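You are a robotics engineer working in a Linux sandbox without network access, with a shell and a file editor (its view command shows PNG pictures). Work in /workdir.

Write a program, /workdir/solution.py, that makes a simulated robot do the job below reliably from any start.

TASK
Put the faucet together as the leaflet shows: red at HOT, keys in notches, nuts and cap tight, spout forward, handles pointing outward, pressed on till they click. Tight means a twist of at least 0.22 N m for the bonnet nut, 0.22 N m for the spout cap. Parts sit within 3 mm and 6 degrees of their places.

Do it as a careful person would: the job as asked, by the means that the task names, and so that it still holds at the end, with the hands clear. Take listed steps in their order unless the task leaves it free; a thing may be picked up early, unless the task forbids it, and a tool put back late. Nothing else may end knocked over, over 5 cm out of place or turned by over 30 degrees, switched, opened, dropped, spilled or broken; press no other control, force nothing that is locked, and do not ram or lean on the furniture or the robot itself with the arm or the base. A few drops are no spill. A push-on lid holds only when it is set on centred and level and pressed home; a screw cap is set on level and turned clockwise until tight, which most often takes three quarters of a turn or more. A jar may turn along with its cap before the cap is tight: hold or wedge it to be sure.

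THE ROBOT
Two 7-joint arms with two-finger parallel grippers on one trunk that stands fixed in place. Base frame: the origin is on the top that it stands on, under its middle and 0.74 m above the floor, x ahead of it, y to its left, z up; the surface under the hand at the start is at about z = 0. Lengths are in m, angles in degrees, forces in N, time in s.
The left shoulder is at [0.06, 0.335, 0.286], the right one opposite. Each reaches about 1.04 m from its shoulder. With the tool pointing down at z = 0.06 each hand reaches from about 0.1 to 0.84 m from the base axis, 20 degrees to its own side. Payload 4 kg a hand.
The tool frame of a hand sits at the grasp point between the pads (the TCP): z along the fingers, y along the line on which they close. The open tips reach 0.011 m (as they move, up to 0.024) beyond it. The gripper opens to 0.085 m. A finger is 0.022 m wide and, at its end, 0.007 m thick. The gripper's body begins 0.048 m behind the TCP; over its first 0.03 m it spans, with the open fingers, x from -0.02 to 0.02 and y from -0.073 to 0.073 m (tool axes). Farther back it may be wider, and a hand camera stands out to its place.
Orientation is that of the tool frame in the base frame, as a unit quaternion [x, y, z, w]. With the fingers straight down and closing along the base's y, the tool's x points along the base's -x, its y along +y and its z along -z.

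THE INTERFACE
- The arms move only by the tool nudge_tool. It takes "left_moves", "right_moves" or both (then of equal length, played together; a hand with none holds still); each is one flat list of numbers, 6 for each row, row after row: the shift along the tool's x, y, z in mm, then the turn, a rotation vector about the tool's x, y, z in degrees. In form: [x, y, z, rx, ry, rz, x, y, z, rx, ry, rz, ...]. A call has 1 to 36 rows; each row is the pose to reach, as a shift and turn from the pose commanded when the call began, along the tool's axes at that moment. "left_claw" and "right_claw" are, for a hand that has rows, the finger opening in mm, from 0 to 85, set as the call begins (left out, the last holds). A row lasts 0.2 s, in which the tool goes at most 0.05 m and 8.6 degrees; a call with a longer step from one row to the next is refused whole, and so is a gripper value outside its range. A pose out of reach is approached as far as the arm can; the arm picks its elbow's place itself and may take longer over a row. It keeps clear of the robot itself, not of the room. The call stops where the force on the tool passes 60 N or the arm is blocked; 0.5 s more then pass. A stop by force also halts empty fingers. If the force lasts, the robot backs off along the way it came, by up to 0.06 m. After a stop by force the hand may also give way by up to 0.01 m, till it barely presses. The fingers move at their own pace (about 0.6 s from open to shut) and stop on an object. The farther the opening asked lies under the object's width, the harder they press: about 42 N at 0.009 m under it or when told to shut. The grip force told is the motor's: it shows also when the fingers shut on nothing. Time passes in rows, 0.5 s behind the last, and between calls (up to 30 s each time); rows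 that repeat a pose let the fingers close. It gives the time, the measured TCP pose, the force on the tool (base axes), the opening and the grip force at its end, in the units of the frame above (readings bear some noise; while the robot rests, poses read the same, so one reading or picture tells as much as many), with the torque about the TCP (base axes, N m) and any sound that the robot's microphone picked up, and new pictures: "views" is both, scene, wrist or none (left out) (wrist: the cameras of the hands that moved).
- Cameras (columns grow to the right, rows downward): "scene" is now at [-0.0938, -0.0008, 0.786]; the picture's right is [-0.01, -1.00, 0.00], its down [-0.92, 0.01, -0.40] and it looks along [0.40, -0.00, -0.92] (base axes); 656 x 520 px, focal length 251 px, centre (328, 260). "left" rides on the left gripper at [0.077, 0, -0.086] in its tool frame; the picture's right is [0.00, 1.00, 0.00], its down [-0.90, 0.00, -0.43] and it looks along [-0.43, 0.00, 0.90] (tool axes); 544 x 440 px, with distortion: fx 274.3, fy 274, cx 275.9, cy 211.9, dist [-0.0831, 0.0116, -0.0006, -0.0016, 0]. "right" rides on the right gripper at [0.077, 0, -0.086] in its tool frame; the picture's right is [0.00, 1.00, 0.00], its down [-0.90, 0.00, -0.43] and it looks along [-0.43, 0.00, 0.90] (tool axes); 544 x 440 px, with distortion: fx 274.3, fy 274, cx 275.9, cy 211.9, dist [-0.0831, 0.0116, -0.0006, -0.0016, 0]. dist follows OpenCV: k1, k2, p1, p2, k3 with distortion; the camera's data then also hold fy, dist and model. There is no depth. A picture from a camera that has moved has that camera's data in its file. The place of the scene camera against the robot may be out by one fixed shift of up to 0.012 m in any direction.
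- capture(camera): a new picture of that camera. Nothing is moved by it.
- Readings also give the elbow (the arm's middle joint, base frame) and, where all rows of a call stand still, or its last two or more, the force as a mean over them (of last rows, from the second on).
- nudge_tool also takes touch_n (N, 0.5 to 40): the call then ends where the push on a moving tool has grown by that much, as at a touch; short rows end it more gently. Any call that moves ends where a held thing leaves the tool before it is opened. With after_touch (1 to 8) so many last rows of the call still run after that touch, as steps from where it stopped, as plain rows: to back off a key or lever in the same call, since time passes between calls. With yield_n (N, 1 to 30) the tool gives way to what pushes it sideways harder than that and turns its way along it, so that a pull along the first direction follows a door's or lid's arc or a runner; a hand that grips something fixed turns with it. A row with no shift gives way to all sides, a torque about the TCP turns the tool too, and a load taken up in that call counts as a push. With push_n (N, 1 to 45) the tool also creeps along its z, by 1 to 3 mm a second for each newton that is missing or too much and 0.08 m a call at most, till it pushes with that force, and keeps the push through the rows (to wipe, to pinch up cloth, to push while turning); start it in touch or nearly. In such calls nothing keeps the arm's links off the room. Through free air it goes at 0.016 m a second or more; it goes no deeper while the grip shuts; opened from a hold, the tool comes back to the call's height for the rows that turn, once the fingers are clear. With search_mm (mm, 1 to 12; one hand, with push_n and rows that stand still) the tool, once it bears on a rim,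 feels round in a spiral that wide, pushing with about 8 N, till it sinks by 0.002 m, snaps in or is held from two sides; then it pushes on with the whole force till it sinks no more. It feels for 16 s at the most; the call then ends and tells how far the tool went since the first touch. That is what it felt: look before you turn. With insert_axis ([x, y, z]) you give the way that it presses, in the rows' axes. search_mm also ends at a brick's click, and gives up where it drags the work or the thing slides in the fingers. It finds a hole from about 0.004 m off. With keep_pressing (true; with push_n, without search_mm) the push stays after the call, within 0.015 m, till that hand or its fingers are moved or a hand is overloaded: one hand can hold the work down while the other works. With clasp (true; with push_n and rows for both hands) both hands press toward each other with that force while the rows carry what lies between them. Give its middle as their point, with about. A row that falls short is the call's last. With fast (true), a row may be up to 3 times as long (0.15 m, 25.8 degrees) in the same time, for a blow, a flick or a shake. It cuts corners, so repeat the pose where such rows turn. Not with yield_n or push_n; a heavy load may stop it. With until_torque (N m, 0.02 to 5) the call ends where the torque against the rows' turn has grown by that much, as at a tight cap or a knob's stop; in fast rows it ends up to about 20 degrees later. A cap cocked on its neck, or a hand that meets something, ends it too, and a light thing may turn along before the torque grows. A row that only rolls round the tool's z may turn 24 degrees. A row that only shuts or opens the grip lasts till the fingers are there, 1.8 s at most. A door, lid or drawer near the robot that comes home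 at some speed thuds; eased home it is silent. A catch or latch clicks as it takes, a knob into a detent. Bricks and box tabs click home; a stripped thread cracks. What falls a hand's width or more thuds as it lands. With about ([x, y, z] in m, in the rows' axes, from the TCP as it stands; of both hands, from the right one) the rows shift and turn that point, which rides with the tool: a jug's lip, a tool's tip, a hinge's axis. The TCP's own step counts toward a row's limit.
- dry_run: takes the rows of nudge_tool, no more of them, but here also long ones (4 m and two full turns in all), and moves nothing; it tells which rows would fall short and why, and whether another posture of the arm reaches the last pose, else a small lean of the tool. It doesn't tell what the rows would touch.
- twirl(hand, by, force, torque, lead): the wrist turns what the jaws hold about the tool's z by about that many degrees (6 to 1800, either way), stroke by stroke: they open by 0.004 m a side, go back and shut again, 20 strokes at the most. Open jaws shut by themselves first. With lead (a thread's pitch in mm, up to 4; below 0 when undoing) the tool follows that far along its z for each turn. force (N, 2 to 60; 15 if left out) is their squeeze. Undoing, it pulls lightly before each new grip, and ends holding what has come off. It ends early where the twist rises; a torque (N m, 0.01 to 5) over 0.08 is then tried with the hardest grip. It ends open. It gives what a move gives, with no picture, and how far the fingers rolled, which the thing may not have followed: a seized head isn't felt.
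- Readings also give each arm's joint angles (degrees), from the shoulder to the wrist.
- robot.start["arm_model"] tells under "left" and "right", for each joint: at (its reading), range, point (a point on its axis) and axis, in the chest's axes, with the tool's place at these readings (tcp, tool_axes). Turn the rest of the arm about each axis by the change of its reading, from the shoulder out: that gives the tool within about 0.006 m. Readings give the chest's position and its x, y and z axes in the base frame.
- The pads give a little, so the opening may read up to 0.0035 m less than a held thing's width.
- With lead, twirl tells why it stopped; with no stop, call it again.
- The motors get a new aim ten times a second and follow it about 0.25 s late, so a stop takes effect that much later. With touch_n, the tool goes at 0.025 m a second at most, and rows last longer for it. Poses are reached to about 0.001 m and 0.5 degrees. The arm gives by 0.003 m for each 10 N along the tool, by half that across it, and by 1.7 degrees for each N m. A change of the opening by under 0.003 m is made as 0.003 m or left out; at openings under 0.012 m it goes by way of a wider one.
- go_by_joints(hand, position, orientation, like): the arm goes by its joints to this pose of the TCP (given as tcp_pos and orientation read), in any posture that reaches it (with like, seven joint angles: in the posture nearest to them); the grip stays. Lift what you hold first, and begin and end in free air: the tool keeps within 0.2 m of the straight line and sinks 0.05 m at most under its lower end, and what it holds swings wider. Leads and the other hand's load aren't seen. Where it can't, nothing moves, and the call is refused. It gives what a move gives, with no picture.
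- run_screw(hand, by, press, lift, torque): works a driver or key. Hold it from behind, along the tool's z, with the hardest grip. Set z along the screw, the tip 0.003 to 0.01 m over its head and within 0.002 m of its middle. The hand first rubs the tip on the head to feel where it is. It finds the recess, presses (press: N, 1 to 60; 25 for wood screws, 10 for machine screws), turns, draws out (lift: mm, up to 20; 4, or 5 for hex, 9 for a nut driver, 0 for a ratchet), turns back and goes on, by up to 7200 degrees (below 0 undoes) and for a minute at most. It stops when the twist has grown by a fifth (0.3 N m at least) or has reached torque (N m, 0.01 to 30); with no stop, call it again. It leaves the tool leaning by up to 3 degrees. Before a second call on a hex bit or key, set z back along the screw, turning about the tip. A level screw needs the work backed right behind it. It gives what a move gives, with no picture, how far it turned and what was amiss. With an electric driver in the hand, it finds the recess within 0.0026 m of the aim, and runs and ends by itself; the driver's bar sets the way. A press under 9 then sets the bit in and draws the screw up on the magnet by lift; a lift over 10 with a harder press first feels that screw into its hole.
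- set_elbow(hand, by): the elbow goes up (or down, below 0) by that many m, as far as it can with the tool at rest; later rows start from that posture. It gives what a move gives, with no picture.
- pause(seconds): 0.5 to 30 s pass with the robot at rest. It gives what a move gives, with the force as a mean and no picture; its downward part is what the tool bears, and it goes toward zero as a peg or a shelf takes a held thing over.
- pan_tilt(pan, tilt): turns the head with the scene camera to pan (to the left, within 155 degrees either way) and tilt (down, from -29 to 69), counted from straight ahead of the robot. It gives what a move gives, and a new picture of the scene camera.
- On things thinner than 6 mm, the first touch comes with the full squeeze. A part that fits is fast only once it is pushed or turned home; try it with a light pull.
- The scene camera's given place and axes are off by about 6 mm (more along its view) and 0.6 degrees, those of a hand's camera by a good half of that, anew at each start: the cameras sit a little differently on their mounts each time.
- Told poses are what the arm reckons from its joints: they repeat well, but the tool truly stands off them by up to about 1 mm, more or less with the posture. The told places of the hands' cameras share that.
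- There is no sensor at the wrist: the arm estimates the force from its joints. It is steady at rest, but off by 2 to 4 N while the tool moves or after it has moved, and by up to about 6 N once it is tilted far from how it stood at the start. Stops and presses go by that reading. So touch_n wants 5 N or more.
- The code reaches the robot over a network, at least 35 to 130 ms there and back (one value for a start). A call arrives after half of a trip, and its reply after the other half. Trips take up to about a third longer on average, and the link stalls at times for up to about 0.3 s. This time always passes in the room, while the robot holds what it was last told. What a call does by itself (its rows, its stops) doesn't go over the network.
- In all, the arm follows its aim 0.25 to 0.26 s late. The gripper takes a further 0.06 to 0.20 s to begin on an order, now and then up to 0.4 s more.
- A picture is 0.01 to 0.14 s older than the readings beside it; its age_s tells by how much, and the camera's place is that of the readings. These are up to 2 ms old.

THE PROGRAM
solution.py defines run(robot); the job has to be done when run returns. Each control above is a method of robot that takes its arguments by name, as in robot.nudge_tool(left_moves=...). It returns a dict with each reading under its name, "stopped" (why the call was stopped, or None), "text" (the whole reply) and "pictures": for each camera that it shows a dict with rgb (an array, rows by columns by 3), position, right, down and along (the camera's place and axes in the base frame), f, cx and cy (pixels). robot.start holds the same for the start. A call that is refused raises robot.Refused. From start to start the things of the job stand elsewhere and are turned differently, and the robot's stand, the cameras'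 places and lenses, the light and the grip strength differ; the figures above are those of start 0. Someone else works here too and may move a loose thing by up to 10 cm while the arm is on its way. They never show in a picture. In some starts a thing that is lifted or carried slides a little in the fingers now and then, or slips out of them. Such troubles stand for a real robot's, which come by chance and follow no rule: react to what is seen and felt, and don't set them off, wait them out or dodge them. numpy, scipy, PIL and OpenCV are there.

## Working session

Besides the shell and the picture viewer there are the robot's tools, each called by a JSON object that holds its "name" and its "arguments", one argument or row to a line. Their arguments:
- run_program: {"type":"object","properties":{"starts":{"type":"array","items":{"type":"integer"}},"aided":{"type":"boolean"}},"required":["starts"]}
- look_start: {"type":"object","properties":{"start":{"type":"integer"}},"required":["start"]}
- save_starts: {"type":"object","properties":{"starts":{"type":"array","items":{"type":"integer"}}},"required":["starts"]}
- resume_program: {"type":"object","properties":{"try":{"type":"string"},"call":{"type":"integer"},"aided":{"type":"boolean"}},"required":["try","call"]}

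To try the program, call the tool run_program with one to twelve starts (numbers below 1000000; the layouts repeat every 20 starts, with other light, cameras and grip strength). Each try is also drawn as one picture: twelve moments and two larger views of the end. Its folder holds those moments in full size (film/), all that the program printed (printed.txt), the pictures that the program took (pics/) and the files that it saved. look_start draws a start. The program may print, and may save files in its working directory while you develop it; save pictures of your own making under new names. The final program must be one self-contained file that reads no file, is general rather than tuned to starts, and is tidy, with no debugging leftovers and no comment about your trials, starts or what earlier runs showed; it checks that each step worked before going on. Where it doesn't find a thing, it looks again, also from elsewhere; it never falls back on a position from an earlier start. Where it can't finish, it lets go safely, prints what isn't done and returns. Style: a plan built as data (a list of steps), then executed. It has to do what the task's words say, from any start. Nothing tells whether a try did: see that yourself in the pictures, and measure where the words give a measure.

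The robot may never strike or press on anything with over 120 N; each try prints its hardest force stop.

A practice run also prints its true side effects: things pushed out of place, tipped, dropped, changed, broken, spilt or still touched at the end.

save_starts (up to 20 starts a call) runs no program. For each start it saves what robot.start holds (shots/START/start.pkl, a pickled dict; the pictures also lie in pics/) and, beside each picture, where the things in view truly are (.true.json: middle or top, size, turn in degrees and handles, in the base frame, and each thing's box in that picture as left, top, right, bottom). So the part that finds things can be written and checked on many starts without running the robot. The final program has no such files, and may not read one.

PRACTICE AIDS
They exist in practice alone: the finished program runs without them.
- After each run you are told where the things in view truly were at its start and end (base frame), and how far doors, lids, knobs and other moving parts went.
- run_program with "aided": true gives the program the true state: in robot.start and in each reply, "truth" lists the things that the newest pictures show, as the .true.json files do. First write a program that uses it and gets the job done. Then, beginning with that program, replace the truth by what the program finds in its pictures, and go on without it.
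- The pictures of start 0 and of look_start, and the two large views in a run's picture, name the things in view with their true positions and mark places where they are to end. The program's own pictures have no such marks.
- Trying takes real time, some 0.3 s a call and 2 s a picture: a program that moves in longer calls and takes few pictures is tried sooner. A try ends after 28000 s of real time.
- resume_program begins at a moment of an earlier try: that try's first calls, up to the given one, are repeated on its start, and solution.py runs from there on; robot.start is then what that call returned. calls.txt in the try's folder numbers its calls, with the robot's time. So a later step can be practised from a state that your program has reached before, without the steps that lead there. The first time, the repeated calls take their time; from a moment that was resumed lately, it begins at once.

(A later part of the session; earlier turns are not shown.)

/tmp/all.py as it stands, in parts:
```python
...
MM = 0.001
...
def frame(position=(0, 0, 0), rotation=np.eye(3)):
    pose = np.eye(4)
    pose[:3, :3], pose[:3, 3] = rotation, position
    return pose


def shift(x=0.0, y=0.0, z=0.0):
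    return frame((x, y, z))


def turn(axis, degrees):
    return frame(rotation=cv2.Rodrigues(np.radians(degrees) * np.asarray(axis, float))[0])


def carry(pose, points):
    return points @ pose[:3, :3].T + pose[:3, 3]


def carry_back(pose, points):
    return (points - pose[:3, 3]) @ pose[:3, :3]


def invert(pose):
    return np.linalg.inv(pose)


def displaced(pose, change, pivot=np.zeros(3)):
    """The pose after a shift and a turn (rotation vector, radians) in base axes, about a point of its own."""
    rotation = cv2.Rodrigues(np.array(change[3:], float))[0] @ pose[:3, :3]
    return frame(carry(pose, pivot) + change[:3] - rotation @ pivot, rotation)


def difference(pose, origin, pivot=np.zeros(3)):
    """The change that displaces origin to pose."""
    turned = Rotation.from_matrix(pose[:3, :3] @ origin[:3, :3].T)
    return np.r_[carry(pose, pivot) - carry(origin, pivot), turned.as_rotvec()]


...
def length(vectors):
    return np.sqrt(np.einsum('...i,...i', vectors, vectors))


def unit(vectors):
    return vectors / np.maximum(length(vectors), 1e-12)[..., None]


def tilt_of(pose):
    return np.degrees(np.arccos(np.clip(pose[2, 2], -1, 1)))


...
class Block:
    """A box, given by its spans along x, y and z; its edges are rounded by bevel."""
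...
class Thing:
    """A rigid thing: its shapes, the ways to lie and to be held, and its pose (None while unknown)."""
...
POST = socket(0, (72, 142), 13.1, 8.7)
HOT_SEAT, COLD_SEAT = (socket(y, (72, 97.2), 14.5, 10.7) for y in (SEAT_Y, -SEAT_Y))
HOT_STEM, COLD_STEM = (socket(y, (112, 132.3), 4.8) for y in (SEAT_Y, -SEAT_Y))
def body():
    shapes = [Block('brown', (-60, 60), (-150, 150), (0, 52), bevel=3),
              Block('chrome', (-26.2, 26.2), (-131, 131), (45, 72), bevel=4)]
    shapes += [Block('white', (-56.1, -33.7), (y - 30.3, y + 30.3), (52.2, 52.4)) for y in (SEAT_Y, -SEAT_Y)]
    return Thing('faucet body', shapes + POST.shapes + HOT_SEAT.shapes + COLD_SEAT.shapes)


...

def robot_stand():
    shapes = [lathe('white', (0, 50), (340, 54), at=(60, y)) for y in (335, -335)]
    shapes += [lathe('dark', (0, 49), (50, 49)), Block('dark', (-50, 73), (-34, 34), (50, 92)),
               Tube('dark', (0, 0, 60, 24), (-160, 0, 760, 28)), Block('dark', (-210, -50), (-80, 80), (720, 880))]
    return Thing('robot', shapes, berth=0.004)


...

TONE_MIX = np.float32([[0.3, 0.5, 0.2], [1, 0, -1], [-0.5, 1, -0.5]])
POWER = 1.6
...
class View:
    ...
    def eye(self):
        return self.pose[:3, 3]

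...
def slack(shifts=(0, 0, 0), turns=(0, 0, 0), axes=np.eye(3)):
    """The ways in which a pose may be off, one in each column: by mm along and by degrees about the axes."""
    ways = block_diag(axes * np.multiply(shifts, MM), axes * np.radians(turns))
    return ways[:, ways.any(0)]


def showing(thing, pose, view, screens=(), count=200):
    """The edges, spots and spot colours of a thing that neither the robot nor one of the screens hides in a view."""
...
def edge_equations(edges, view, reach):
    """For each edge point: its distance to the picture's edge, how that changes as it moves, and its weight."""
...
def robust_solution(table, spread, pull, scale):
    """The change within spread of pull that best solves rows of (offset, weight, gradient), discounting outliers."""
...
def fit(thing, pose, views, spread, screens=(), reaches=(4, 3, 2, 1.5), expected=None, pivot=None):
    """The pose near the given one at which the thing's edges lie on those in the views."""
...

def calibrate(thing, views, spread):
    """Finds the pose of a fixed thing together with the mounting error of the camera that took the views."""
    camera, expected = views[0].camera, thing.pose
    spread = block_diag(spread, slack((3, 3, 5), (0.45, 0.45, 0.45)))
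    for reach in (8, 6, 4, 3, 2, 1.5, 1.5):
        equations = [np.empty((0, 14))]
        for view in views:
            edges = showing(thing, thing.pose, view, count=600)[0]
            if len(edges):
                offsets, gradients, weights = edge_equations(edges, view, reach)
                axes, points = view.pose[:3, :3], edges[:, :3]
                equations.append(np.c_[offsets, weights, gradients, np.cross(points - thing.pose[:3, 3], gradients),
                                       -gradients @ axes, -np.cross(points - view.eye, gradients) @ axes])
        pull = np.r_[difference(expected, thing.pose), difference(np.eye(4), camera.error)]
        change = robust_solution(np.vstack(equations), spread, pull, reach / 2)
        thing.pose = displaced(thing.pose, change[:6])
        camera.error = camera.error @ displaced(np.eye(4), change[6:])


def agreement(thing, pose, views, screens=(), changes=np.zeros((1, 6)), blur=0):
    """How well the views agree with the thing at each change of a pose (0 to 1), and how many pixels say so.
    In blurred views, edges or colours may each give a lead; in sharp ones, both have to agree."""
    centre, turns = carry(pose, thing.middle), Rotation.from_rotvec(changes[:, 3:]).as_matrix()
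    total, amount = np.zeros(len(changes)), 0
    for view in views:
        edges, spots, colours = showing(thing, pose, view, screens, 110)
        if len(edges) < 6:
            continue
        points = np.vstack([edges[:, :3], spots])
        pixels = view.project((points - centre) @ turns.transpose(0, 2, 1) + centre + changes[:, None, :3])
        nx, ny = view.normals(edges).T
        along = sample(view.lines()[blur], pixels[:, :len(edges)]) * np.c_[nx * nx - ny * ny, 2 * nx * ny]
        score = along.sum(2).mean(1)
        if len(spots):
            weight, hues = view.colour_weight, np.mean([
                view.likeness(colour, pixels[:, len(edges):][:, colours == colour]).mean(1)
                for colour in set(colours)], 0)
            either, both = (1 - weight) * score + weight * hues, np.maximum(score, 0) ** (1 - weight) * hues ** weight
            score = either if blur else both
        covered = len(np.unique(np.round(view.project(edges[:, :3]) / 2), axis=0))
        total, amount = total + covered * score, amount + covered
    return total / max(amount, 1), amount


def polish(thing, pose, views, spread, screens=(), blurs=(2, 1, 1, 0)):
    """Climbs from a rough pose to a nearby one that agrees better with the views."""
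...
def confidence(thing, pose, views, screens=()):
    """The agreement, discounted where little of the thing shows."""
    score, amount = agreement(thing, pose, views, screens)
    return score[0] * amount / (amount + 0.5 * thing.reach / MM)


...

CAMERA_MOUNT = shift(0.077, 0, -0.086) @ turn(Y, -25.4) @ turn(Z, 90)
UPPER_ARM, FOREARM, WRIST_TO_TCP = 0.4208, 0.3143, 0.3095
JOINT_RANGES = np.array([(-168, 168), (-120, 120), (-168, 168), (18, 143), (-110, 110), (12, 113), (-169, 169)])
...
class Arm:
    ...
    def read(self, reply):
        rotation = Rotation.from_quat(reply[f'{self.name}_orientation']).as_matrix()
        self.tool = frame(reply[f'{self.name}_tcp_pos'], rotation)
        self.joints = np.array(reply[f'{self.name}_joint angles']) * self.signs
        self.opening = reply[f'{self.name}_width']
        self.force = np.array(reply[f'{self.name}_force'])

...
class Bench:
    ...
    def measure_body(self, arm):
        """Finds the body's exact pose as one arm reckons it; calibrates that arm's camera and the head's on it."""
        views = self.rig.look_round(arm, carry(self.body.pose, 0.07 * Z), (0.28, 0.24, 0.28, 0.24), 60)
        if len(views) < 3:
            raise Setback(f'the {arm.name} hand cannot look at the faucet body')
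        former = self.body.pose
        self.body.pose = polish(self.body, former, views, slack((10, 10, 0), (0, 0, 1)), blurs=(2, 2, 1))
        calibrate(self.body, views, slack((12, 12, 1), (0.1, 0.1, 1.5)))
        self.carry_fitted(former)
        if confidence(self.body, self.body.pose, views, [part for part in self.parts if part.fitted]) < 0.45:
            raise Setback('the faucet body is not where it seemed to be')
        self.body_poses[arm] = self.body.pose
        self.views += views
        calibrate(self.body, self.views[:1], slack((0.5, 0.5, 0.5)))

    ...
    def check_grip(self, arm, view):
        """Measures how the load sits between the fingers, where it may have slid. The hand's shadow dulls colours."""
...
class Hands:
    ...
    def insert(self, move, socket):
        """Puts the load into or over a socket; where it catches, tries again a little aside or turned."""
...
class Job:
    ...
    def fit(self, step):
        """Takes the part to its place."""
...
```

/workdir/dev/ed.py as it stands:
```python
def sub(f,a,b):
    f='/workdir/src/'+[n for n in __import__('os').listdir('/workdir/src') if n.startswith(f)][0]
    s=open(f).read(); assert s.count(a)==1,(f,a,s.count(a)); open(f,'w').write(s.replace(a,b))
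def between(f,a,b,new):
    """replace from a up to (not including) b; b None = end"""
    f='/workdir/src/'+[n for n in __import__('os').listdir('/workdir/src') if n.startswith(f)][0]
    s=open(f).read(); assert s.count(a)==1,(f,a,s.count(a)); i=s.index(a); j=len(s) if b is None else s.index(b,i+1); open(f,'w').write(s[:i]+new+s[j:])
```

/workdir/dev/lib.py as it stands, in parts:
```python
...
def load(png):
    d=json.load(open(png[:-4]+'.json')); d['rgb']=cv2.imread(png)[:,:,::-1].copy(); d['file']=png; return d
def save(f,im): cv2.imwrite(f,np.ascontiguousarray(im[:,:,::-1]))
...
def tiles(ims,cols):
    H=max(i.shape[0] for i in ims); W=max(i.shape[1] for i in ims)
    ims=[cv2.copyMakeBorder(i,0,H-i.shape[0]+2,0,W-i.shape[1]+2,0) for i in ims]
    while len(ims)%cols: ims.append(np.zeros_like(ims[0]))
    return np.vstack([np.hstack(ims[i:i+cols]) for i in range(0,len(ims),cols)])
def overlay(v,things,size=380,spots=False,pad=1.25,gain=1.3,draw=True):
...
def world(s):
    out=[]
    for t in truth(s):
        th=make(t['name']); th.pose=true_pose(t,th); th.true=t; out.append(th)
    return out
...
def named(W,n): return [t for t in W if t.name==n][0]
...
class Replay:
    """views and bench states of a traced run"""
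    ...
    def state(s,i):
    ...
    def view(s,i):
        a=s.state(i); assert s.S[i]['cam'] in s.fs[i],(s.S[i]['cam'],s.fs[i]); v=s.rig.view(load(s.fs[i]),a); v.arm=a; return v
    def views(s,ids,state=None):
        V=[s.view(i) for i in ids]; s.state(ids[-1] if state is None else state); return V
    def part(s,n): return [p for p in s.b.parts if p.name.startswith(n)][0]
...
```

```bash
cd /workdir; cat > /tmp/t30.py <<'E'
import sys; sys.path.insert(0,'/workdir/dev')
from lib import *
from scipy.optimize import least_squares
out=pickle.load(open('/tmp/pnp.pkl','rb'))
M=shift(0.077, 0, -0.086) @ turn(Y, -25.48) @ turn(Z, 90)
piv=np.array([0,0,.25]); K=np.array([1e3,1e3,1e3,57.3,57.3,57.3]); ims=[]; ALL=[]; CAL={}
for (run,name),rows in out.items():
    if len(rows)<6: continue
    def res(x): return np.concatenate([(difference(r[0]@displaced(np.eye(4),x[:6]),r[2],piv)+np.r_[x[6:9],0,0,0])*[1e3,1e3,1e3,57*2,57*2,57*4] for r in rows]+[x[6:9]*1e3])
    o=least_squares(res,np.zeros(9),x_scale=1e-3,loss='soft_l1',f_scale=.5); E=displaced(np.eye(4),o.x[:6]); CAL[run,name]=E
    R=Replay(run); P={-1:[],1:[]}
    for r in rows[:8]:
        v=R.view(r[4]); 
        if v.arm.opening<.084: continue
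        v.camera.error=E; tool=v.told@invert(M)
        for s in (-1,1):
            t=Thing('f',[Block('pale',(10.9,11),(-2.7,2.7),(-18.75,18.75))]); p=tool@shift(0,s*.0468,-.0092)
            p=polish(t,p,[v],slack((0,1.5,1.5),axes=tool[:3,:3]),blurs=(1,1,0))
            p=fit(t,p,[v],slack((0,2,2),(2,0,0),tool[:3,:3]),reaches=(3,2,1.5,1.5)); t.pose=p
            P[s].append(difference(invert(tool)@p,np.eye(4))*K)
    if len(ims)<6: ims.append(overlay(v,t,400,gain=2))
    a,b=np.median(P[-1],0),np.median(P[1],0)
    print(run,name,len(rows),'mid y,z',((a+b)/2)[1:3],'half sep',round((b-a)[1]/2,2),'dz',round((b-a)[2]/2,2),'tilts',np.array([a[3],b[3]]),'sd',np.std(P[1],0)[1:4]); ALL.append(np.r_[((a+b)/2)[1:3],(b-a)[1:3]/2,a[3],b[3]])
print(np.median(ALL,0),np.std(ALL,0)); save('/tmp/o.png',tiles(ims,3)); pickle.dump(CAL,open('/tmp/cal.pkl','wb'))
E
python3 /tmp/t30.py
```

```text
016_start12 right 20 mid y,z [ -0.53 -11.77] half sep 46.87 dz -0.61 tilts [-0.3  -0.21] sd [0.04 1.13 0.09]
016_start14 left 6 mid y,z [  0.18 -10.15] half sep 47.09 dz 0.17 tilts [-0.09  0.11] sd [0.02 1.49 0.12]
016_start14 right 18 mid y,z [-0.06 -9.07] half sep 46.65 dz 0.62 tilts [-0.1   0.04] sd [0.04 1.62 0.03]
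016_start4 left 7 mid y,z [  0.34 -11.3 ] half sep 46.8 dz -0.13 tilts [-0.08  0.31] sd [0.02 1.67 0.14]
016_start4 right 18 mid y,z [  0.06 -10.57] half sep 46.87 dz -0.82 tilts [-0.17  0.16] sd [0.1  0.14 0.03]
016_start9 left 7 mid y,z [  0.3  -12.27] half sep 46.04 dz -1.66 tilts [0.2  0.14] sd [0.04 1.89 0.13]
016_start9 right 15 mid y,z [ 0.04 -9.61] half sep 46.89 dz -1.57 tilts [0.04 0.28] sd [0.06 1.63 0.21]
016_start6 left 23 mid y,z [ 0.17 -7.94] half sep 46.74 dz -0.02 tilts [-0.04  0.08] sd [0.06 1.57 0.12]
016_start6 right 7 mid y,z [ 0.2  -8.85] half sep 46.74 dz -0.76 tilts [0.07 0.06] sd [0.04 1.64 0.09]
016_start16 left 25 mid y,z [  0.5  -11.06] half sep 46.95 dz 0.21 tilts [-0.16  0.31] sd [0.04 1.63 0.1 ]
[  0.18 -10.36  46.84  -0.37  -0.08   0.12] [0.26 1.32 0.27 0.72 0.13 0.15]
```

View /tmp/o.png

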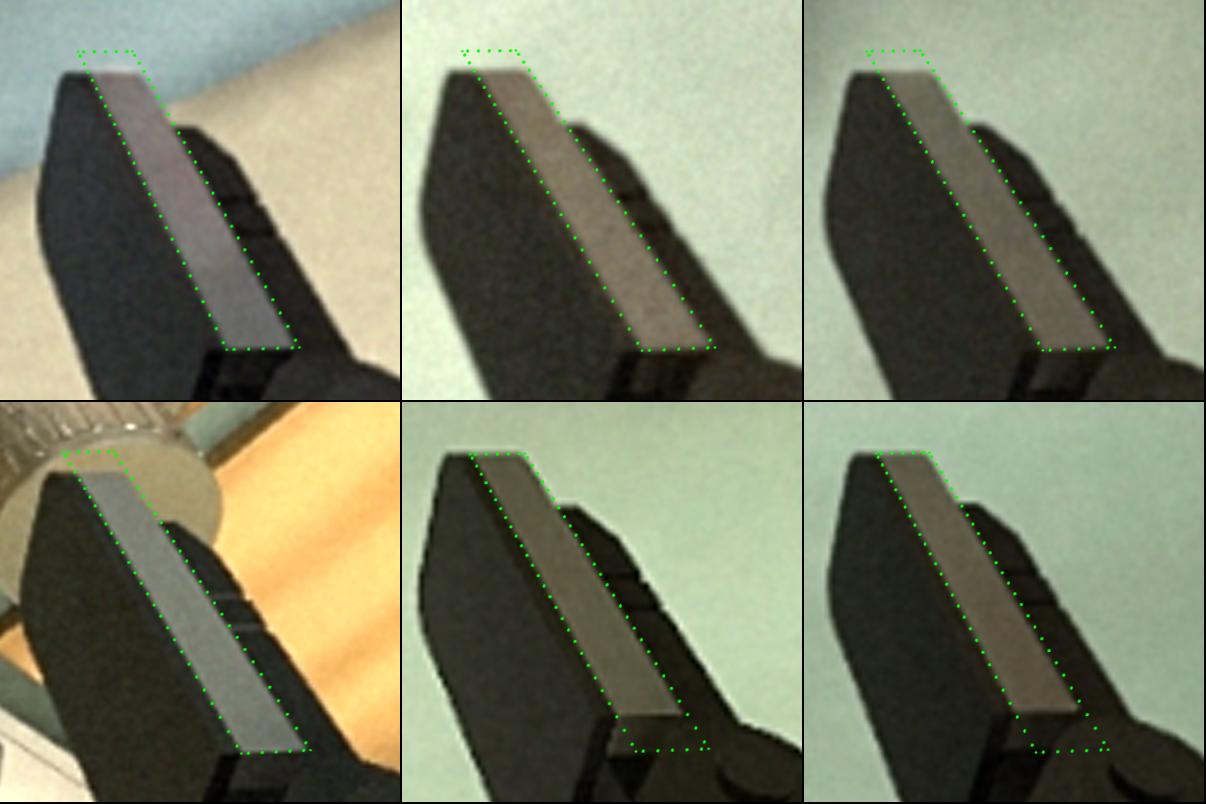

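```bash
cd /workdir; cat > /tmp/t31.py <<'E'
import sys; sys.path.insert(0,'/workdir/dev')
from lib import *
out=pickle.load(open('/tmp/pnp.pkl','rb')); CAL=pickle.load(open('/tmp/cal.pkl','rb'))
M=shift(0.077, 0, -0.086) @ turn(Y, -25.48) @ turn(Z, 90)
# name: start, end, direction of the parameter
L={'grey inner y':((11,44.3,-24),(11,44.3,5),Y),'grey outer y':((11,49.4,-24),(11,49.4,5),Y),'grey tip z':((11,43.5,8.2),(11,48.5,8.2),Z),'grey rear z':((11,45,-26.2),(11,48.5,-26.2),Z),
   'pad tip z':((-8,42.6,8.2),(8,42.6,8.2),Z),'pad far y':((-11,42.6,-22),(-11,42.6,5),Y)}
T=[]
for (run,name),E in CAL.items():
    R=Replay(run); res={k:{-1:[],1:[]} for k in L}
    for r in out[run,name][:10]:
        v=R.view(r[4])
        if v.arm.opening<.084: continue
        v.camera.error=E; tool=v.told@invert(M)
        for k,(p,q,d) in L.items():
            for s in (-1,1):
                m=np.array([1,s,1]); pts=np.linspace(p,q,12)*m*MM; e=np.c_[carry(tool,pts),np.tile(tool[:3,:3]@unit(pts[-1]-pts[0]),(12,1))]
                off,g,w=edge_equations(e,v,5); res[k][s].append(np.median(off/(g@tool[:3,:3]@(d*m)))/MM)
    row=np.array([[np.median(res[k][s]) for s in (-1,1)] for k in L]); T.append(row); print(run,name,*[x for x in row])
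T=np.array(T); print(list(L)); print('mean',np.median(T.mean(2),0),'sd',T.mean(2).std(0),'asym',np.median(T[...,1]-T[...,0],0)/2,(T[...,1]-T[...,0]).std(0)/2)
E
python3 /tmp/t31.py
```

```text
016_start12 right [ 0.5  -0.64] [ 0.56 -0.73] [-0.6  -2.04] [-0.5 -1.6] [1.25 2.65] [ 0.85 -0.55]
016_start14 left [-0.01  0.35] [0.   0.39] [0.08 0.33] [0.34 0.48] [3.07 2.37] [0.19 0.59]
016_start14 right [-0.22 -0.33] [-0.31 -0.37] [-1.21 -1.36] [-0.85 -1.  ] [2.11 2.23] [ 0.06 -0.06]
016_start4 left [-0.44  0.24] [-0.51  0.18] [-0.92 -1.04] [-0.68 -0.75] [2.85 1.53] [-0.23  0.44]
016_start4 right [-0.04 -0.07] [-0.16 -0.14] [-0.93 -0.85] [-0.55 -0.64] [2.21 2.24] [0.13 0.08]
016_start9 left [-1.1  -0.57] [-1.28 -0.73] [-2.19 -3.8 ] [ 0.18 -1.06] [1.5  0.38] [-0.67 -0.15]
016_start9 right [-0.11  0.05] [-0.13  0.06] [-0.79 -0.85] [-0.52 -0.59] [2.35 2.05] [0.11 0.32]
016_start6 left [-0.3  0. ] [-0.36 -0.01] [-0.99 -0.92] [-0.51 -0.55] [2.62 2.  ] [0.01 0.3 ]
016_start6 right [-0.39 -0.  ] [-0.43 -0.01] [-1.05 -0.93] [-0.67 -0.63] [2.64 1.91] [-0.14  0.28]
016_start16 left [-0.49  0.5 ] [-0.57  0.43] [-0.73 -0.36] [-0.37 -0.17] [3.25 1.5 ] [-0.33  0.7 ]
['grey inner y', 'grey outer y', 'grey tip z', 'grey rear z', 'pad tip z', 'pad far y']
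mean [-0.08 -0.16 -0.97 -0.57  2.21  0.13] sd [0.25 0.3  0.76 0.38 0.44 0.2 ] asym [ 0.16  0.18  0.   -0.04 -0.33  0.17] [0.27 0.29 0.33 0.24 0.42 0.31]
```

```bash
cd /workdir; cat > /tmp/e3.py <<'E'
import sys; sys.path.insert(0,'/workdir/dev')
from ed import *
sub('c','''def robot_stand():''','''def open_fingers():
    """The pale faces that the wide open fingers turn to their hand's camera, in the tool frame."""
    return Thing('fingers', [Block('pale', (10.9, 11), span, (-26.8, 7.25)) for span in ((-49.25, -44.2), (44.2, 49.25))])


def robot_stand():''')
sub('f','''CAMERA_MOUNT = shift(0.077, 0, -0.086) @ turn(Y, -25.4) @ turn(Z, 90)
''','')
sub('d','''TONE_MIX =''','''CAMERA_MOUNT = shift(0.077, 0, -0.086) @ turn(Y, -25.48) @ turn(Z, 90)
TONE_MIX =''')
between('e','def calibrate(','def agreement(','''def sighting(thing, pose, view, reach):
    """Rows of (offset, weight, change with the thing's pose, change with the camera's) for the thing's edges."""
    edges = showing(thing, pose, view, count=600)[0]
    if not len(edges):
        return np.empty((0, 14))
    offsets, gradients, weights = edge_equations(edges, view, reach)
    axes, points = view.pose[:3, :3], edges[:, :3]
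    return np.c_[offsets, weights, gradients, np.cross(points - pose[:3, 3], gradients),
                 -gradients @ axes, -np.cross(points - view.eye, gradients) @ axes]


def aim_by_fingers(fingers, views):
    """Shifts a hand's camera to where its open fingers show that it is."""
    found = []
    for view, spread in itertools.product(views, (3, 5)):
        tool = view.told @ invert(CAMERA_MOUNT)
        pose = polish(fingers, tool, [view], slack((spread,) * 3), blurs=(2, 2, 1, 1, 0))
        found.append((agreement(fingers, pose, [view])[0][0], (tool - pose)[:3, 3] @ view.pose[:3, :3]))
    views[0].camera.error = views[0].camera.error @ frame(max(found, key=lambda each: each[0])[1])


def calibrate(thing, views, spread, fingers=None):
    """Finds the pose of a fixed thing together with the mounting error of the camera that took the views.
    The told place of each view, and that of the fingers in it, may be a little off on its own."""
    camera, expected = views[0].camera, thing.pose
    own = [slack((0.4, 0.4, 0.4), (0.1, 0.1, 0.1))] * len(views) + [slack((0.2, 0.2, 0.2), (0.3, 0.3, 0.1))] * bool(fingers)
    spread = block_diag(spread, slack((3, 3, 5), (0.45, 0.45, 0.45)), *own)
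    for reach in (8, 6, 4, 3, 2, 1.5, 1.5):
        tables = [sighting(thing, thing.pose, view, reach) for view in views]
        singly = [table[:, 2:8] for table in tables]
        if fingers:
            table = np.vstack([sighting(fingers, view.told @ invert(CAMERA_MOUNT), view, reach) for view in views])
            table[:, 2:8] = 0
            about_tool = np.cross(table[:, 8:11], invert(CAMERA_MOUNT)[:3, 3])
            tables, singly = tables + [table], singly + [np.c_[table[:, 8:11], table[:, 11:] + about_tool]]
        pull = np.r_[difference(expected, thing.pose), difference(np.eye(4), camera.error), np.zeros(6 * len(own))]
        change = robust_solution(np.c_[np.vstack(tables), block_diag(*singly)], spread, pull, reach / 2)
        thing.pose = displaced(thing.pose, change[:6])
        camera.error = camera.error @ displaced(np.eye(4), change[6:12])


''')
sub('h','''        former = self.body.pose
        self.body.pose = polish(self.body, former, views, slack((10, 10, 0), (0, 0, 1)), blurs=(2, 2, 1))
        calibrate(self.body, views, slack((12, 12, 1), (0.1, 0.1, 1.5)))
''','''        former, fingers = self.body.pose, open_fingers()
        aim_by_fingers(fingers, views)
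        self.body.pose = polish(self.body, former, views, slack((10, 10, 0), (0, 0, 1)), blurs=(2, 2, 1))
        calibrate(self.body, views, slack((12, 12, 1), (0.1, 0.1, 1.5)), fingers)
''')
E
python3 /tmp/e3.py
cat > /tmp/t25.py <<'E'
import sys; sys.path.insert(0,'/workdir/dev')
from lib import *
CAL=pickle.load(open('/tmp/cal.pkl','rb')); NEW={}; K=[1e3,1e3,1e3,57,57,57]; F=open_fingers(); B=[]
for run in sorted(glob.glob('runs/01[3456]_start*/views.pkl')):
    try: R=Replay(run.split('/')[1])
    except Exception as e: continue
    if len(R.S)<12: continue
    s=int(run.split('start')[1].split('/')[0]); b=R.b; T=named(world(s%20),'faucet body').pose; run=run.split('/')[1]
    for name in ('right','left'):
        ids=[i for i in range(11) if R.S[i]['cam']==name][:4]
        V=R.views(ids,ids[0]); a=R.arms[name]; t0=time.time()
        aim_by_fingers(F,V); e0=a.camera.error[:3,3]*1e3
        b.body.pose = polish(b.body, b.body.pose, V, slack((10, 10, 0), (0, 0, 1)), blurs=(2, 2, 1))
        calibrate(b.body,V,slack((12, 12, 1), (0.1, 0.1, 1.5)),F)
        d=difference(b.body.pose,T)*K; NEW[run,name]=(a.camera.error,b.body.pose); B.append(d)
        print(s,name,'cam',difference(a.camera.error,np.eye(4))*K,'body',d[[0,1,2,5]],round(float(agreement(b.body,b.body.pose,V)[0][0]),2),round(float(np.mean([agreement(F,v.told@invert(CAMERA_MOUNT),[v])[0][0] for v in V])),2),*(['vs ref',difference(a.camera.error,CAL[run,name])*K] if (run,name) in CAL else []))
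print(np.mean(B,0),np.std(B,0),time.time()-t0); pickle.dump(NEW,open('/tmp/newcal.pkl','wb'))
E
python3 /tmp/t25.py
```

```text
2 right cam [-2.84  3.66  4.61 -0.3   0.05  0.03] body [ 0.6  -0.57  0.26  0.19] 0.81 0.75
2 left cam [ 1.1   4.68  5.09 -0.29 -0.1  -0.17] body [ 0.11 -0.2  -0.46  0.  ] 0.82 0.74
5 right cam [ 1.27 -0.52 -2.1  -0.01  0.26  0.08] body [ 0.3  -0.19 -0.02  0.02] 0.79 0.68
5 left cam [-2.86  1.73 -4.03 -0.13  0.16  0.18] body [ 0.03 -0.1   0.27 -0.17] 0.81 0.81
10 right cam [ 1.52  3.69  0.6  -0.27 -0.19  0.15] body [-0.47 -0.21 -0.46 -0.1 ] 0.81 0.75
10 left cam [-1.92 -1.41  5.22 -0.09  0.29  0.09] body [ 0.34 -0.69  0.13 -0.11] 0.81 0.71
11 right cam [ 1.2   2.68 -4.4  -0.24  0.44 -0.03] body [ 0.17 -0.05 -0.07  0.11] 0.79 0.76
11 left cam [ 0.19  0.43  0.92 -0.3  -0.03  0.2 ] body [ 0.34 -0.07  0.16  0.15] 0.82 0.69
6 right cam [-0.85  0.7   0.19  0.29  0.2   0.07] body [-0.1   1.69 -0.57 -0.08] 0.8 0.77
6 left cam [-2.05  4.3  -1.06  0.12 -0.01 -0.01] body [-0.14  2.3  -0.54  0.01] 0.79 0.71
0 right cam [-0.1   0.33 -3.9   0.32  0.18 -0.1 ] body [-0.03  0.47 -0.17  0.21] 0.8 0.75
0 left cam [ 3.45  0.21 -3.43 -0.01 -0.2   0.02] body [-0.98  1.29 -0.46 -0.06] 0.82 0.67
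1 right cam [-2.3   2.65  5.57 -0.03  0.13  0.26] body [ 0.54 -0.28 -0.35 -0.1 ] 0.81 0.71
1 left cam [-1.41 -0.82  1.77 -0.23  0.19 -0.11] body [ 0.3  -0.62  0.02 -0.11] 0.81 0.68
0 right cam [-0.06  0.35 -3.88  0.31  0.15 -0.12] body [ 0.06  0.25 -0.13  0.23] 0.8 0.74
0 left cam [ 3.5   0.21 -3.45 -0.02 -0.21  0.01] body [-1.15  1.45 -0.38 -0.06] 0.81 0.68
12 right cam [ 2.98 -1.1  -5.57 -0.06  0.25 -0.62] body [ 0.91 -0.92  0.2   0.54] 0.79 0.74 vs ref [-0.26 -0.35  0.44 -0.13  0.13 -0.56]
12 left cam [-1.28  1.31  4.55 -0.05  0.35 -0.06] body [ 0.09 -0.63  0.33 -0.03] 0.8 0.69
14 right cam [-0.91 -0.04  0.79  0.11  0.27 -0.19] body [ 0.44  0.11 -0.09  0.02] 0.8 0.68 vs ref [ 0.14 -0.46  0.01 -0.12 -0.02 -0.01]
14 left cam [ 1.03  1.68  4.7   0.14  0.13 -0.04] body [ 0.08  0.21  0.72 -0.14] 0.8 0.67 vs ref [ 0.1   0.49 -0.41 -0.02 -0.06  0.13]
16 right cam [ 1.08  1.84 -0.05  0.14  0.07 -0.14] body [-0.37 -0.39 -0.27 -0.06] 0.78 0.73
16 left cam [-0.54  0.1  -4.29 -0.21  0.45  0.25] body [ 0.27  0.44  0.49 -0.1 ] 0.78 0.74 vs ref [-0.14  0.16 -0.13 -0.02 -0.06  0.18]
3 right cam [-0.12  4.6  -2.74 -0.01  0.33 -0.11] body [ 0.18  0.6  -0.69 -0.16] 0.79 0.69
3 left cam [ 2.36 -1.79  2.39 -0.    0.24  0.01] body [ 0.88  0.08 -0.32 -0.06] 0.81 0.69
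4 right cam [ 0.03  1.33 -8.76  0.12  0.35 -0.18] body [ 0.49 -0.54 -0.06 -0.05] 0.8 0.68 vs ref [ 0.17 -0.07  0.1  -0.03 -0.03  0.04]
4 left cam [-0.51 -1.96  7.67 -0.06 -0.03 -0.05] body [ 0.62 -0.2  -0.22  0.08] 0.82 0.71 vs ref [-0.36 -0.01 -0.04  0.01  0.06  0.01]
6 right cam [-0.89  0.67  0.21  0.27  0.2   0.06] body [-0.17  1.58 -0.6  -0.05] 0.79 0.78 vs ref [-0.03 -0.25 -0.06 -0.1  -0.04  0.04]
6 left cam [-2.02  4.29 -1.06  0.15  0.02  0.01] body [-0.11  2.16 -0.67 -0.  ] 0.8 0.69 vs ref [-0.09 -0.18  0.01 -0.04  0.03  0.03]
9 right cam [-4.17 -1.01 -3.32  0.08  0.28  0.19] body [-0.61 -0.34 -0.08 -0.05] 0.8 0.78 vs ref [ 0.1  -0.07  0.06 -0.07 -0.05  0.03]
9 left cam [ 2.99  0.26 -3.62 -0.15  0.07 -0.1 ] body [-0.15  0.27 -0.79 -0.16] 0.81 0.67 vs ref [ 0.08 -2.07  0.88 -0.28 -0.08  0.12]
[ 0.08  0.23 -0.16 -0.01  0.03 -0.  ] [0.47 0.85 0.37 0.06 0.05 0.15] 1.6772449016571045
```

```bash
cd /workdir; cat > /tmp/t32.py <<'E'
import sys; sys.path.insert(0,'/workdir/dev')
from lib import *
import re,copy
NEW=pickle.load(open('/tmp/newcal.pkl','rb')); out=[]
NM={'red handle': 'hot handle', 'blue handle': 'cold handle', 'diverter': 'diverter valve'}
def variants(b,socket,arm,view):
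    P=b.body_poses[arm]; scr=[t for t in b.parts if t.pose is not None]
    load=copy.copy(arm.load); load.pose=arm.tool@arm.grip; S=scr+[load]
    r=[P,fit(socket,P,[view],slack((1,1,.2)),scr,(3,2,1.5))]
    p=polish(b.body,P,[view],slack((2,2,0)),S,(1,1,0))
    p=fit(b.body,p,[view],slack((1.5,1.5,.4),(0,0,.3)),S,(3,2,1.5),pivot=socket.middle); r.append(p)
    r.append(fit(socket,p,[view],slack((.7,.7,.2)),S,(2,1.5)))
    return r
for run in sorted({k[0] for k in NEW if k[0][:3] in('016','015')}):
    R=Replay(run); b=R.b; s=int(run.split('start')[1]); T=named(world(s%20),'faucet body').pose
    L=open(R.d+'/trace.txt').read().split('\n'); cnt={}
    for l,n in zip(L,L[1:]):
        m=re.search(r'grip v(\d+)',l)
        if not m or 'socket' not in n: continue
        i=int(m[1]); v=R.view(i); a=v.arm; part=a.load; cnt[part]=cnt.get(part,0)+1
        if cnt[part]>2: continue
        tr=R.S[i]['truth'].get(NM.get(part.name,part.name))
        if not tr: continue
        res=[]
        for new in (0,1):
            R.state(i)
            if new: a.camera.error,b.body_poses[a]=NEW[run,a.name]
            a.first_grip=a.grip; b.check_grip(a,v); pose=a.tool@a.grip
            c=carry(pose,part.middle+((1.8*MM,0,0) if part.key else 0)); t=min(tr,key=lambda t:length(c-t['centre'])); ep=c-t['centre']
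            foot=carry_back(T,pose[:3,3]); side=np.sign(round(foot[1]/.1))
            socket=POST if side==0 else (HOT_STEM if side>0 else COLD_STEM) if 'handle' in part.name else (HOT_SEAT if side>0 else COLD_SEAT)
            res.append([carry_back(frame(rotation=a.tool[:3,:3]),ep-carry(p-T,socket.middle))*1e3 for p in variants(b,socket,a,v)])
        out.append((run,i,part.name,np.array(res)))
    print(run,len(out),flush=True)
pickle.dump(out,open('/tmp/rel.pkl','wb'))
E
cat > /tmp/t33.py <<'E'
import pickle,numpy as np
np.set_printoptions(precision=2,suppress=True,linewidth=200)
out=pickle.load(open('/tmp/rel.pkl','rb'))
for k in ('cartridge','nut','diverter','ring','spout cap','handle','spout'):
    A=np.array([o[3] for o in out if o[2].endswith(k)]); print(k,len(A))
    for new in (0,1): print('   ',*[f'{np.median(A[:,new,j,:2],0)} rms {np.sqrt((A[:,new,j,:2]**2).sum(1).mean()):.2f} med {np.median(np.linalg.norm(A[:,new,j,:2],axis=1)):.2f} |' for j in range(A.shape[2])])
for o in out:
    if np.linalg.norm(o[3][1,-1,:2])>1.6: print(o[:3],o[3][1,-1],o[3][0,1])
E
python3 /tmp/t32.py; python3 /tmp/t33.py
```

```text
015_start0 1
015_start1 13
016_start0 15
016_start12 32
016_start14 43
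016_start16 55
016_start3 56
016_start4 68
016_start6 79
016_start9 89
cartridge 23
    [-1.06  0.17] rms 2.18 med 1.69 | [-1.06 -0.07] rms 2.00 med 1.39 | [-0.58 -0.09] rms 1.47 med 0.99 | [-0.87 -0.07] rms 1.56 med 0.96 |
    [-0.81 -0.03] rms 1.70 med 1.18 | [-0.98 -0.06] rms 1.63 med 1.16 | [-0.43 -0.06] rms 1.45 med 0.83 | [-0.76 -0.1 ] rms 1.47 med 0.97 |
nut 15
    [-0.16  0.28] rms 2.11 med 0.92 | [-0.64  0.23] rms 1.70 med 0.73 | [-0.3   0.23] rms 0.97 med 0.67 | [-0.64  0.19] rms 1.14 med 0.68 |
    [-0.41  0.05] rms 1.07 med 0.65 | [-0.68  0.25] rms 0.96 med 0.85 | [-0.26  0.28] rms 0.75 med 0.58 | [-0.63  0.27] rms 0.89 med 0.85 |
diverter 8
    [-0.19  0.24] rms 3.31 med 1.43 | [-0.14  0.04] rms 3.14 med 1.46 | [0.15 0.21] rms 3.31 med 1.18 | [-0.1   0.05] rms 3.17 med 1.32 |
    [-0.13  0.23] rms 3.12 med 1.02 | [-0.15  0.16] rms 3.01 med 1.04 | [0.39 0.2 ] rms 3.23 med 1.07 | [0.04 0.19] rms 3.08 med 0.95 |
ring 7
    [0.12 0.1 ] rms 0.95 med 0.98 | [-0.93 -0.02] rms 1.16 med 0.94 | [-0.32  0.11] rms 1.22 med 0.67 | [-0.88 -0.01] rms 1.21 med 0.89 |
    [-0.34 -0.27] rms 0.81 med 0.64 | [-0.93 -0.01] rms 1.30 med 0.94 | [-0.33 -0.01] rms 1.27 med 0.70 | [-0.7  -0.01] rms 1.32 med 0.82 |
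spout cap 9
    [0.09 0.08] rms 1.08 med 0.79 | [-0.55 -0.28] rms 1.56 med 0.82 | [ 0.05 -0.71] rms 1.30 med 1.24 | [-0.13 -0.56] rms 1.24 med 1.17 |
    [-0.32 -0.12] rms 0.69 med 0.57 | [ 0.25 -0.46] rms 1.07 med 0.76 | [ 0.09 -0.3 ] rms 1.13 med 0.75 | [ 0.03 -0.38] rms 1.08 med 0.67 |
handle 18
    [-1.12  0.57] rms 3.74 med 1.20 | [-1.01  0.41] rms 3.75 med 1.17 | [-0.96  0.04] rms 3.76 med 1.61 | [-0.96  0.03] rms 3.76 med 1.61 |
    [-1.12  0.34] rms 4.14 med 1.25 | [-1.11  0.43] rms 4.18 med 1.37 | [-0.87  0.12] rms 4.05 med 1.23 | [-0.87  0.16] rms 4.05 med 1.23 |
spout 9
    [-0.41  0.07] rms 1.51 med 1.24 | [-0.17 -0.06] rms 1.60 med 1.04 | [-0.19 -0.  ] rms 1.83 med 1.38 | [-0.18 -0.05] rms 1.82 med 1.38 |
    [-0.8   0.03] rms 2.62 med 0.82 | [-0.66 -0.23] rms 2.64 med 1.12 | [ 0.01 -0.18] rms 3.05 med 0.84 | [ 0.01 -0.18] rms 3.05 med 0.86 |
('015_start1', 41, 'diverter') [8.36 0.32 5.  ] [8.09 0.28 5.3 ]
('016_start12', 16, 'red cartridge') [-2.61 -1.18 -0.87] [-2.21 -1.05  1.22]
('016_start12', 76, 'bonnet nut') [-1.61  0.06  0.94] [-5.06 -0.37  2.49]
('016_start12', 188, 'blue handle') [-11.74  -0.38  11.62] [-13.79   1.86  14.03]
('016_start14', 110, 'blue handle') [-1.6   0.13  0.35] [-1.52  0.05  0.51]
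('016_start16', 21, 'red cartridge') [ 3.94  0.17 -0.57] [2.81 0.19 0.74]
('016_start16', 117, 'red handle') [-2.52 -0.31 -0.06] [-3.94  0.17  0.9 ]
('016_start4', 47, 'bearing ring') [-2.13 -1.62  1.33] [-1.54 -1.27  0.94]
('016_start4', 53, 'spout') [-8.69 -0.04  3.48] [-0.36  0.01  0.67]
('016_start4', 62, 'spout cap') [ 0.13 -2.11 -1.92] [ 1.89 -1.55 -1.65]
('016_start4', 63, 'spout cap') [ 0.03 -1.67 -1.75] [ 0.23  0.76 -1.55]
('016_start4', 73, 'red handle') [-1.04  2.09 -0.67] [-1.16 -0.32 -0.58]
('016_start4', 75, 'red handle') [-1.03  3.09  0.1 ] [-1.76  0.43  0.21]
('016_start6', 18, 'red cartridge') [-0.24  2.55  2.76] [0.16 2.12 1.47]
('016_start9', 31, 'red cartridge') [-1.69 -0.06  1.78] [-1.09  0.91  2.55]
('016_start9', 37, 'blue cartridge') [ 1.85  0.33 -4.86] [-3.38  0.87  6.12]
('016_start9', 95, 'red handle') [-10.97   0.19  10.24] [-0.86  0.75  0.13]
```

```bash
cd /workdir; grep -A3 -B6 "grip v188" runs/016_start12/trace.txt | cut -c1-140; grep -B3 -A2 "grip v95" runs/016_start9/trace.txt | cut -c1-140; cat > /tmp/t34.py <<'E'
import sys; sys.path.insert(0,'/workdir/dev')
from lib import *
NEW=pickle.load(open('/tmp/newcal.pkl','rb')); ims=[[],[],[]]
for run,i in (('016_start12',188),('016_start9',95),('016_start4',53),('015_start1',41)):
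    R=Replay(run); v=R.view(i); a=v.arm; a.camera.error,R.b.body_poses[a]=NEW[run,a.name]; t=a.load; a.first_grip=a.grip
    t.pose=a.tool@a.grip; c=overlay(v,t,360,pad=1.6,draw=False); d=overlay(v,t,360,pad=1.6); s0=confidence(t,t.pose,[v]); t.pose=None
    R.b.check_grip(a,v); t.pose=a.tool@a.grip; e=overlay(v,t,360,pad=1.6); print(run,i,s0,confidence(t,t.pose,[v]),difference(a.grip,a.first_grip)*[1e3,1e3,1e3,57,57,57])
    for k,x in enumerate((c,d,e)): ims[k].append(x)
save('/tmp/o.png',tiles(sum(ims,[]),4))
E
python3 /tmp/t34.py
```

```text
1544.7 #669 SETBACK the right arm was stopped: stopped (right hand): the held thing left the tool; the commanded pose is now the measured on
1563.0 #677   found; missing [] 1 views
1573.0 #681   inspect blue handle v185 v186 0.68 at [302.2 128.8   9.3] tilt 0  err[ 1.1 -1.7  0.5] tilt 0/0 yaw 0.8
1573.0 #681   move right final cost 3.2 lean 0>0 open 37
1578.7 #684   confirm v187 0.80 err[-0.3 -1.3  0.5] tilt 0/0 yaw 0.9
1584.3 #687   closed 12.8/12.7
1595.4 #691   grip v188 0.58 z 149.9 moved [-12.9  -0.4   9.8  -0.   -6.   -0.1] err[  1.4  13.7 -11.9] tilt 6/3 yaw 0.9
1595.4 #691   socket [-0. -0. -0.] 0.56 err[ 1.2 -0.3  1.9] tilt 0/0 yaw 1.1
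1599.4 #693     nudge_tool stopped in row 9 (right hand): touchc   [2.1, -0.2, 0.0]
1599.4 #694   grip v189 0.51 z 138.5 moved [13.8 -0.2 -9.2  0.   6.9 -0.2] err[1.4 1.6 0.8] tilt 7/9 yaw 1.4
1102.8 #354   move right final cost 3.2 lean 0>0 open 37
1108.5 #357   confirm v94 0.69 err[-0.3 -0.4 -0.4] tilt 0/0 yaw -0.6
1113.7 #360   closed 12.8/12.7
1121.0 #364   grip v95 0.51 z 156.6 moved [-1.7  0.3 -0.9 -0.  -0.9  0.1] err[ 0.1 -1.1 -0.5] tilt 1/0 yaw -0.1
1121.0 #364   socket [-0.4  0.  -0. ] 0.88 err[-0.9 -0.2 -0.4] tilt 0/0 yaw -0.1
1125.1 #366     nudge_tool stopped in row 10 (right hand): touch   [0.5, -1.5, -1.0]
016_start12 188 0.4056270942997135 0.5500503549523152 [-10.04  -0.03  10.47  -0.02  -3.63   0.16]
016_start9 95 0.4203691153064167 0.5931018215587855 [-14.12   0.39   5.69   0.04  -7.52  -0.3 ]
016_start4 53 0.2514178680996128 0.37600572221646517 [-10.73  -0.06  -3.56  -0.08  -6.81  -0.2 ]
015_start1 41 0.40440690162888043 0.4458909203655267 [ 9.23 -0.04  4.53  0.02  2.88 -0.  ]
```

View /tmp/o.png

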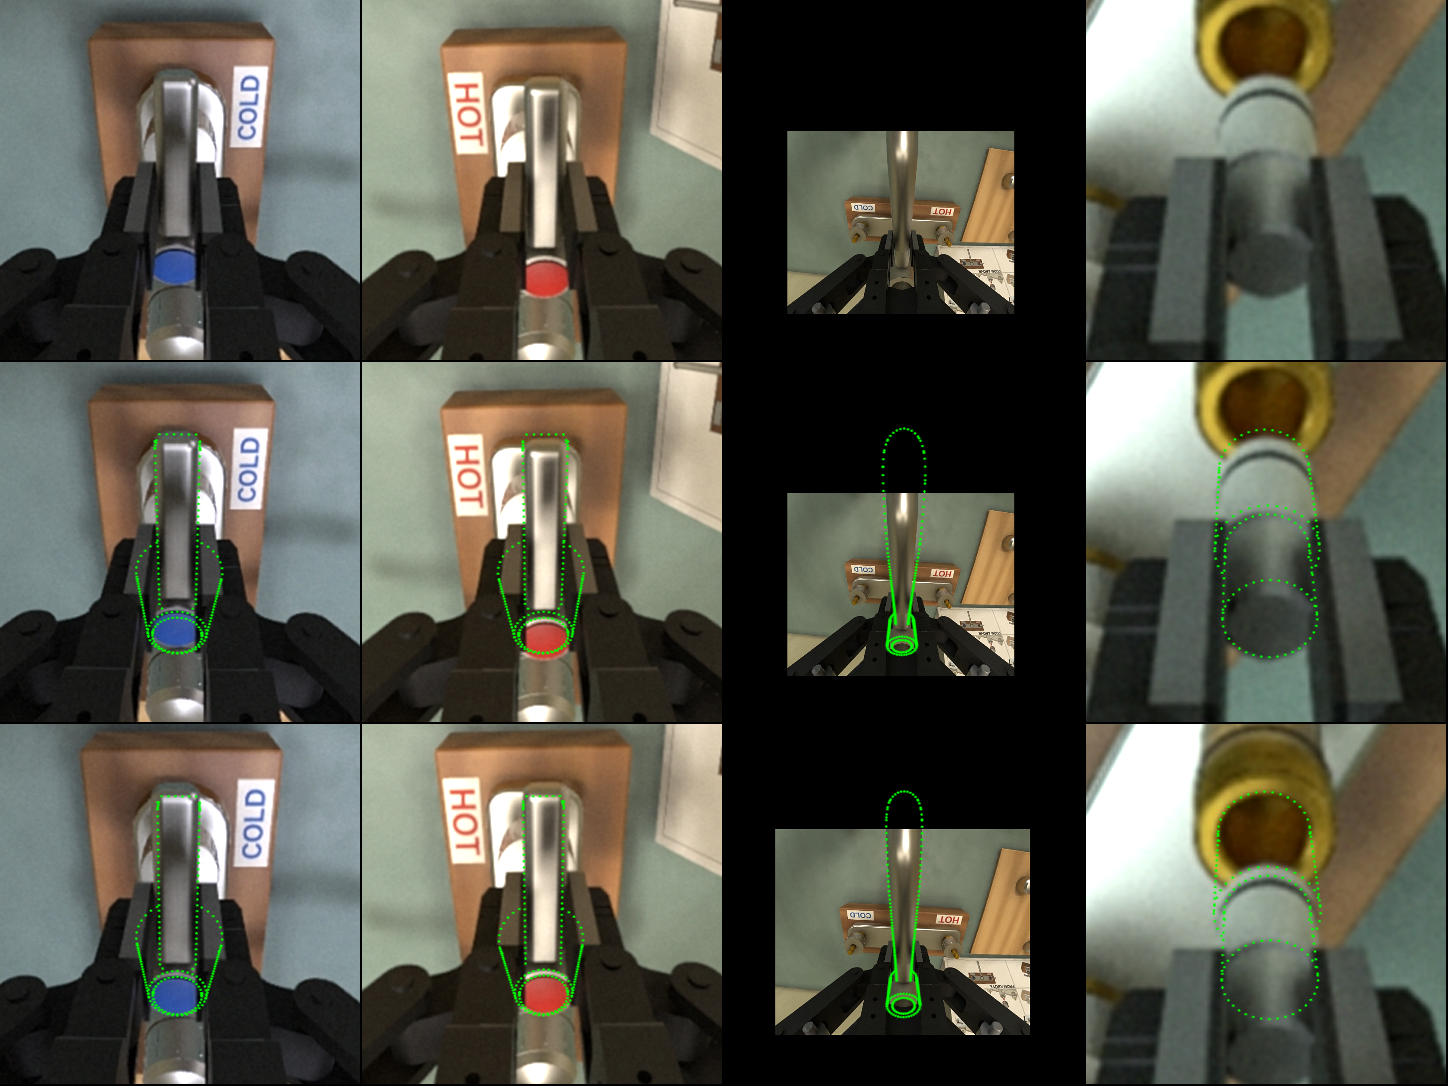

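```bash
cd /workdir; cat > /tmp/t35.py <<'E'
import sys; sys.path.insert(0,'/workdir/dev')
from lib import *
import re
NM={'red handle': 'hot handle', 'blue handle': 'cold handle', 'diverter': 'diverter valve'}
for run in sorted(glob.glob('runs/01[3456]_start*/views.pkl')):
    run=run.split('/')[1]
    try: R=Replay(run)
    except Exception: continue
    L=open(R.d+'/trace.txt').read().split('\n'); first=False; o=[]
    for l in L:
        if ' closed ' in l: first=True
        m=re.search(r'grip v(\d+)',l)
        if not m or not first: continue
        first=False; i=int(m[1])
        if i>=len(R.S): continue
        a=R.state(i); part=a.load; pose=a.tool@a.grip
        tr=R.S[i]['truth'].get(NM.get(part.name,part.name))
        if not tr: continue
        c=carry(pose,part.middle+((1.8*MM,0,0) if part.key else 0)); t=min(tr,key=lambda t:length(c-t['centre'])); e=(np.array(t['centre'])-c)@a.tool[:3,:3]*1e3
        if length(e)>3 or abs(t['tilt']-tilt_of(pose))>2.5: o.append(f"\n    {i} {part.name} {e.round(1)} tilt {t['tilt']} vs {tilt_of(pose):.0f}")
        else: o.append('.')
    print(run,''.join(o))
E
python3 /tmp/t35.py
```

```text
013_start2 ......
    62 spout [1.6 0.  3. ] tilt 7 vs 0....
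013_start5 ......
    128 diverter [-0.  -0.2 -0.3] tilt 178 vs 0
    132 diverter [ 0.7 -0.1 -0.7] tilt 179 vs 0
014_start10 ......
014_start11 ......
    52 spout [-0.2  0.4 -0.2] tilt 3 vs 0...
014_start6 ....
015_start0 .
015_start1 .............
    87 spout [-0.3  0.1 -3.7] tilt 90 vs 90
    91 spout [-0.1 -0.6  5.5] tilt 18 vs 14....
016_start0 ..
    45 bonnet nut [-4.2 -0.5  0.9] tilt 103 vs 90.
016_start12 
    16 red cartridge [2.6 1.7 0.4] tilt 0 vs 0.......
    96 spout [ 3.4  1.2 -1.9] tilt 0 vs 0...
    188 blue handle [2.4 0.8 0.8] tilt 3 vs 0
016_start14 .
    32 blue cartridge [0.4 1.3 3.2] tilt 90 vs 90.........
    110 blue handle [ 1.7 -0.6 -0.3] tilt 3 vs 0
016_start16 .
    21 red cartridge [-3.1  0.5  0.6] tilt 0 vs 0.
    43 red cartridge [-3.9 -0.9 -0.2] tilt 0 vs 0...
    78 bonnet nut [ 0.2 -0.1 10.1] tilt 0 vs 0.....
016_start3 .
016_start4 ......
    53 spout [2.3 0.  3.8] tilt 9 vs 0...
016_start6 .
    18 red cartridge [-0.6 -3.  -3.4] tilt 0 vs 0..........
016_start9 ..
    31 red cartridge [ 2.7 -0.2 -1.9] tilt 0 vs 0
    37 blue cartridge [-0.9 -0.9  5.1] tilt 0 vs 0....
    77 spout [-0.  -0.2  0.3] tilt 3 vs 0...
```

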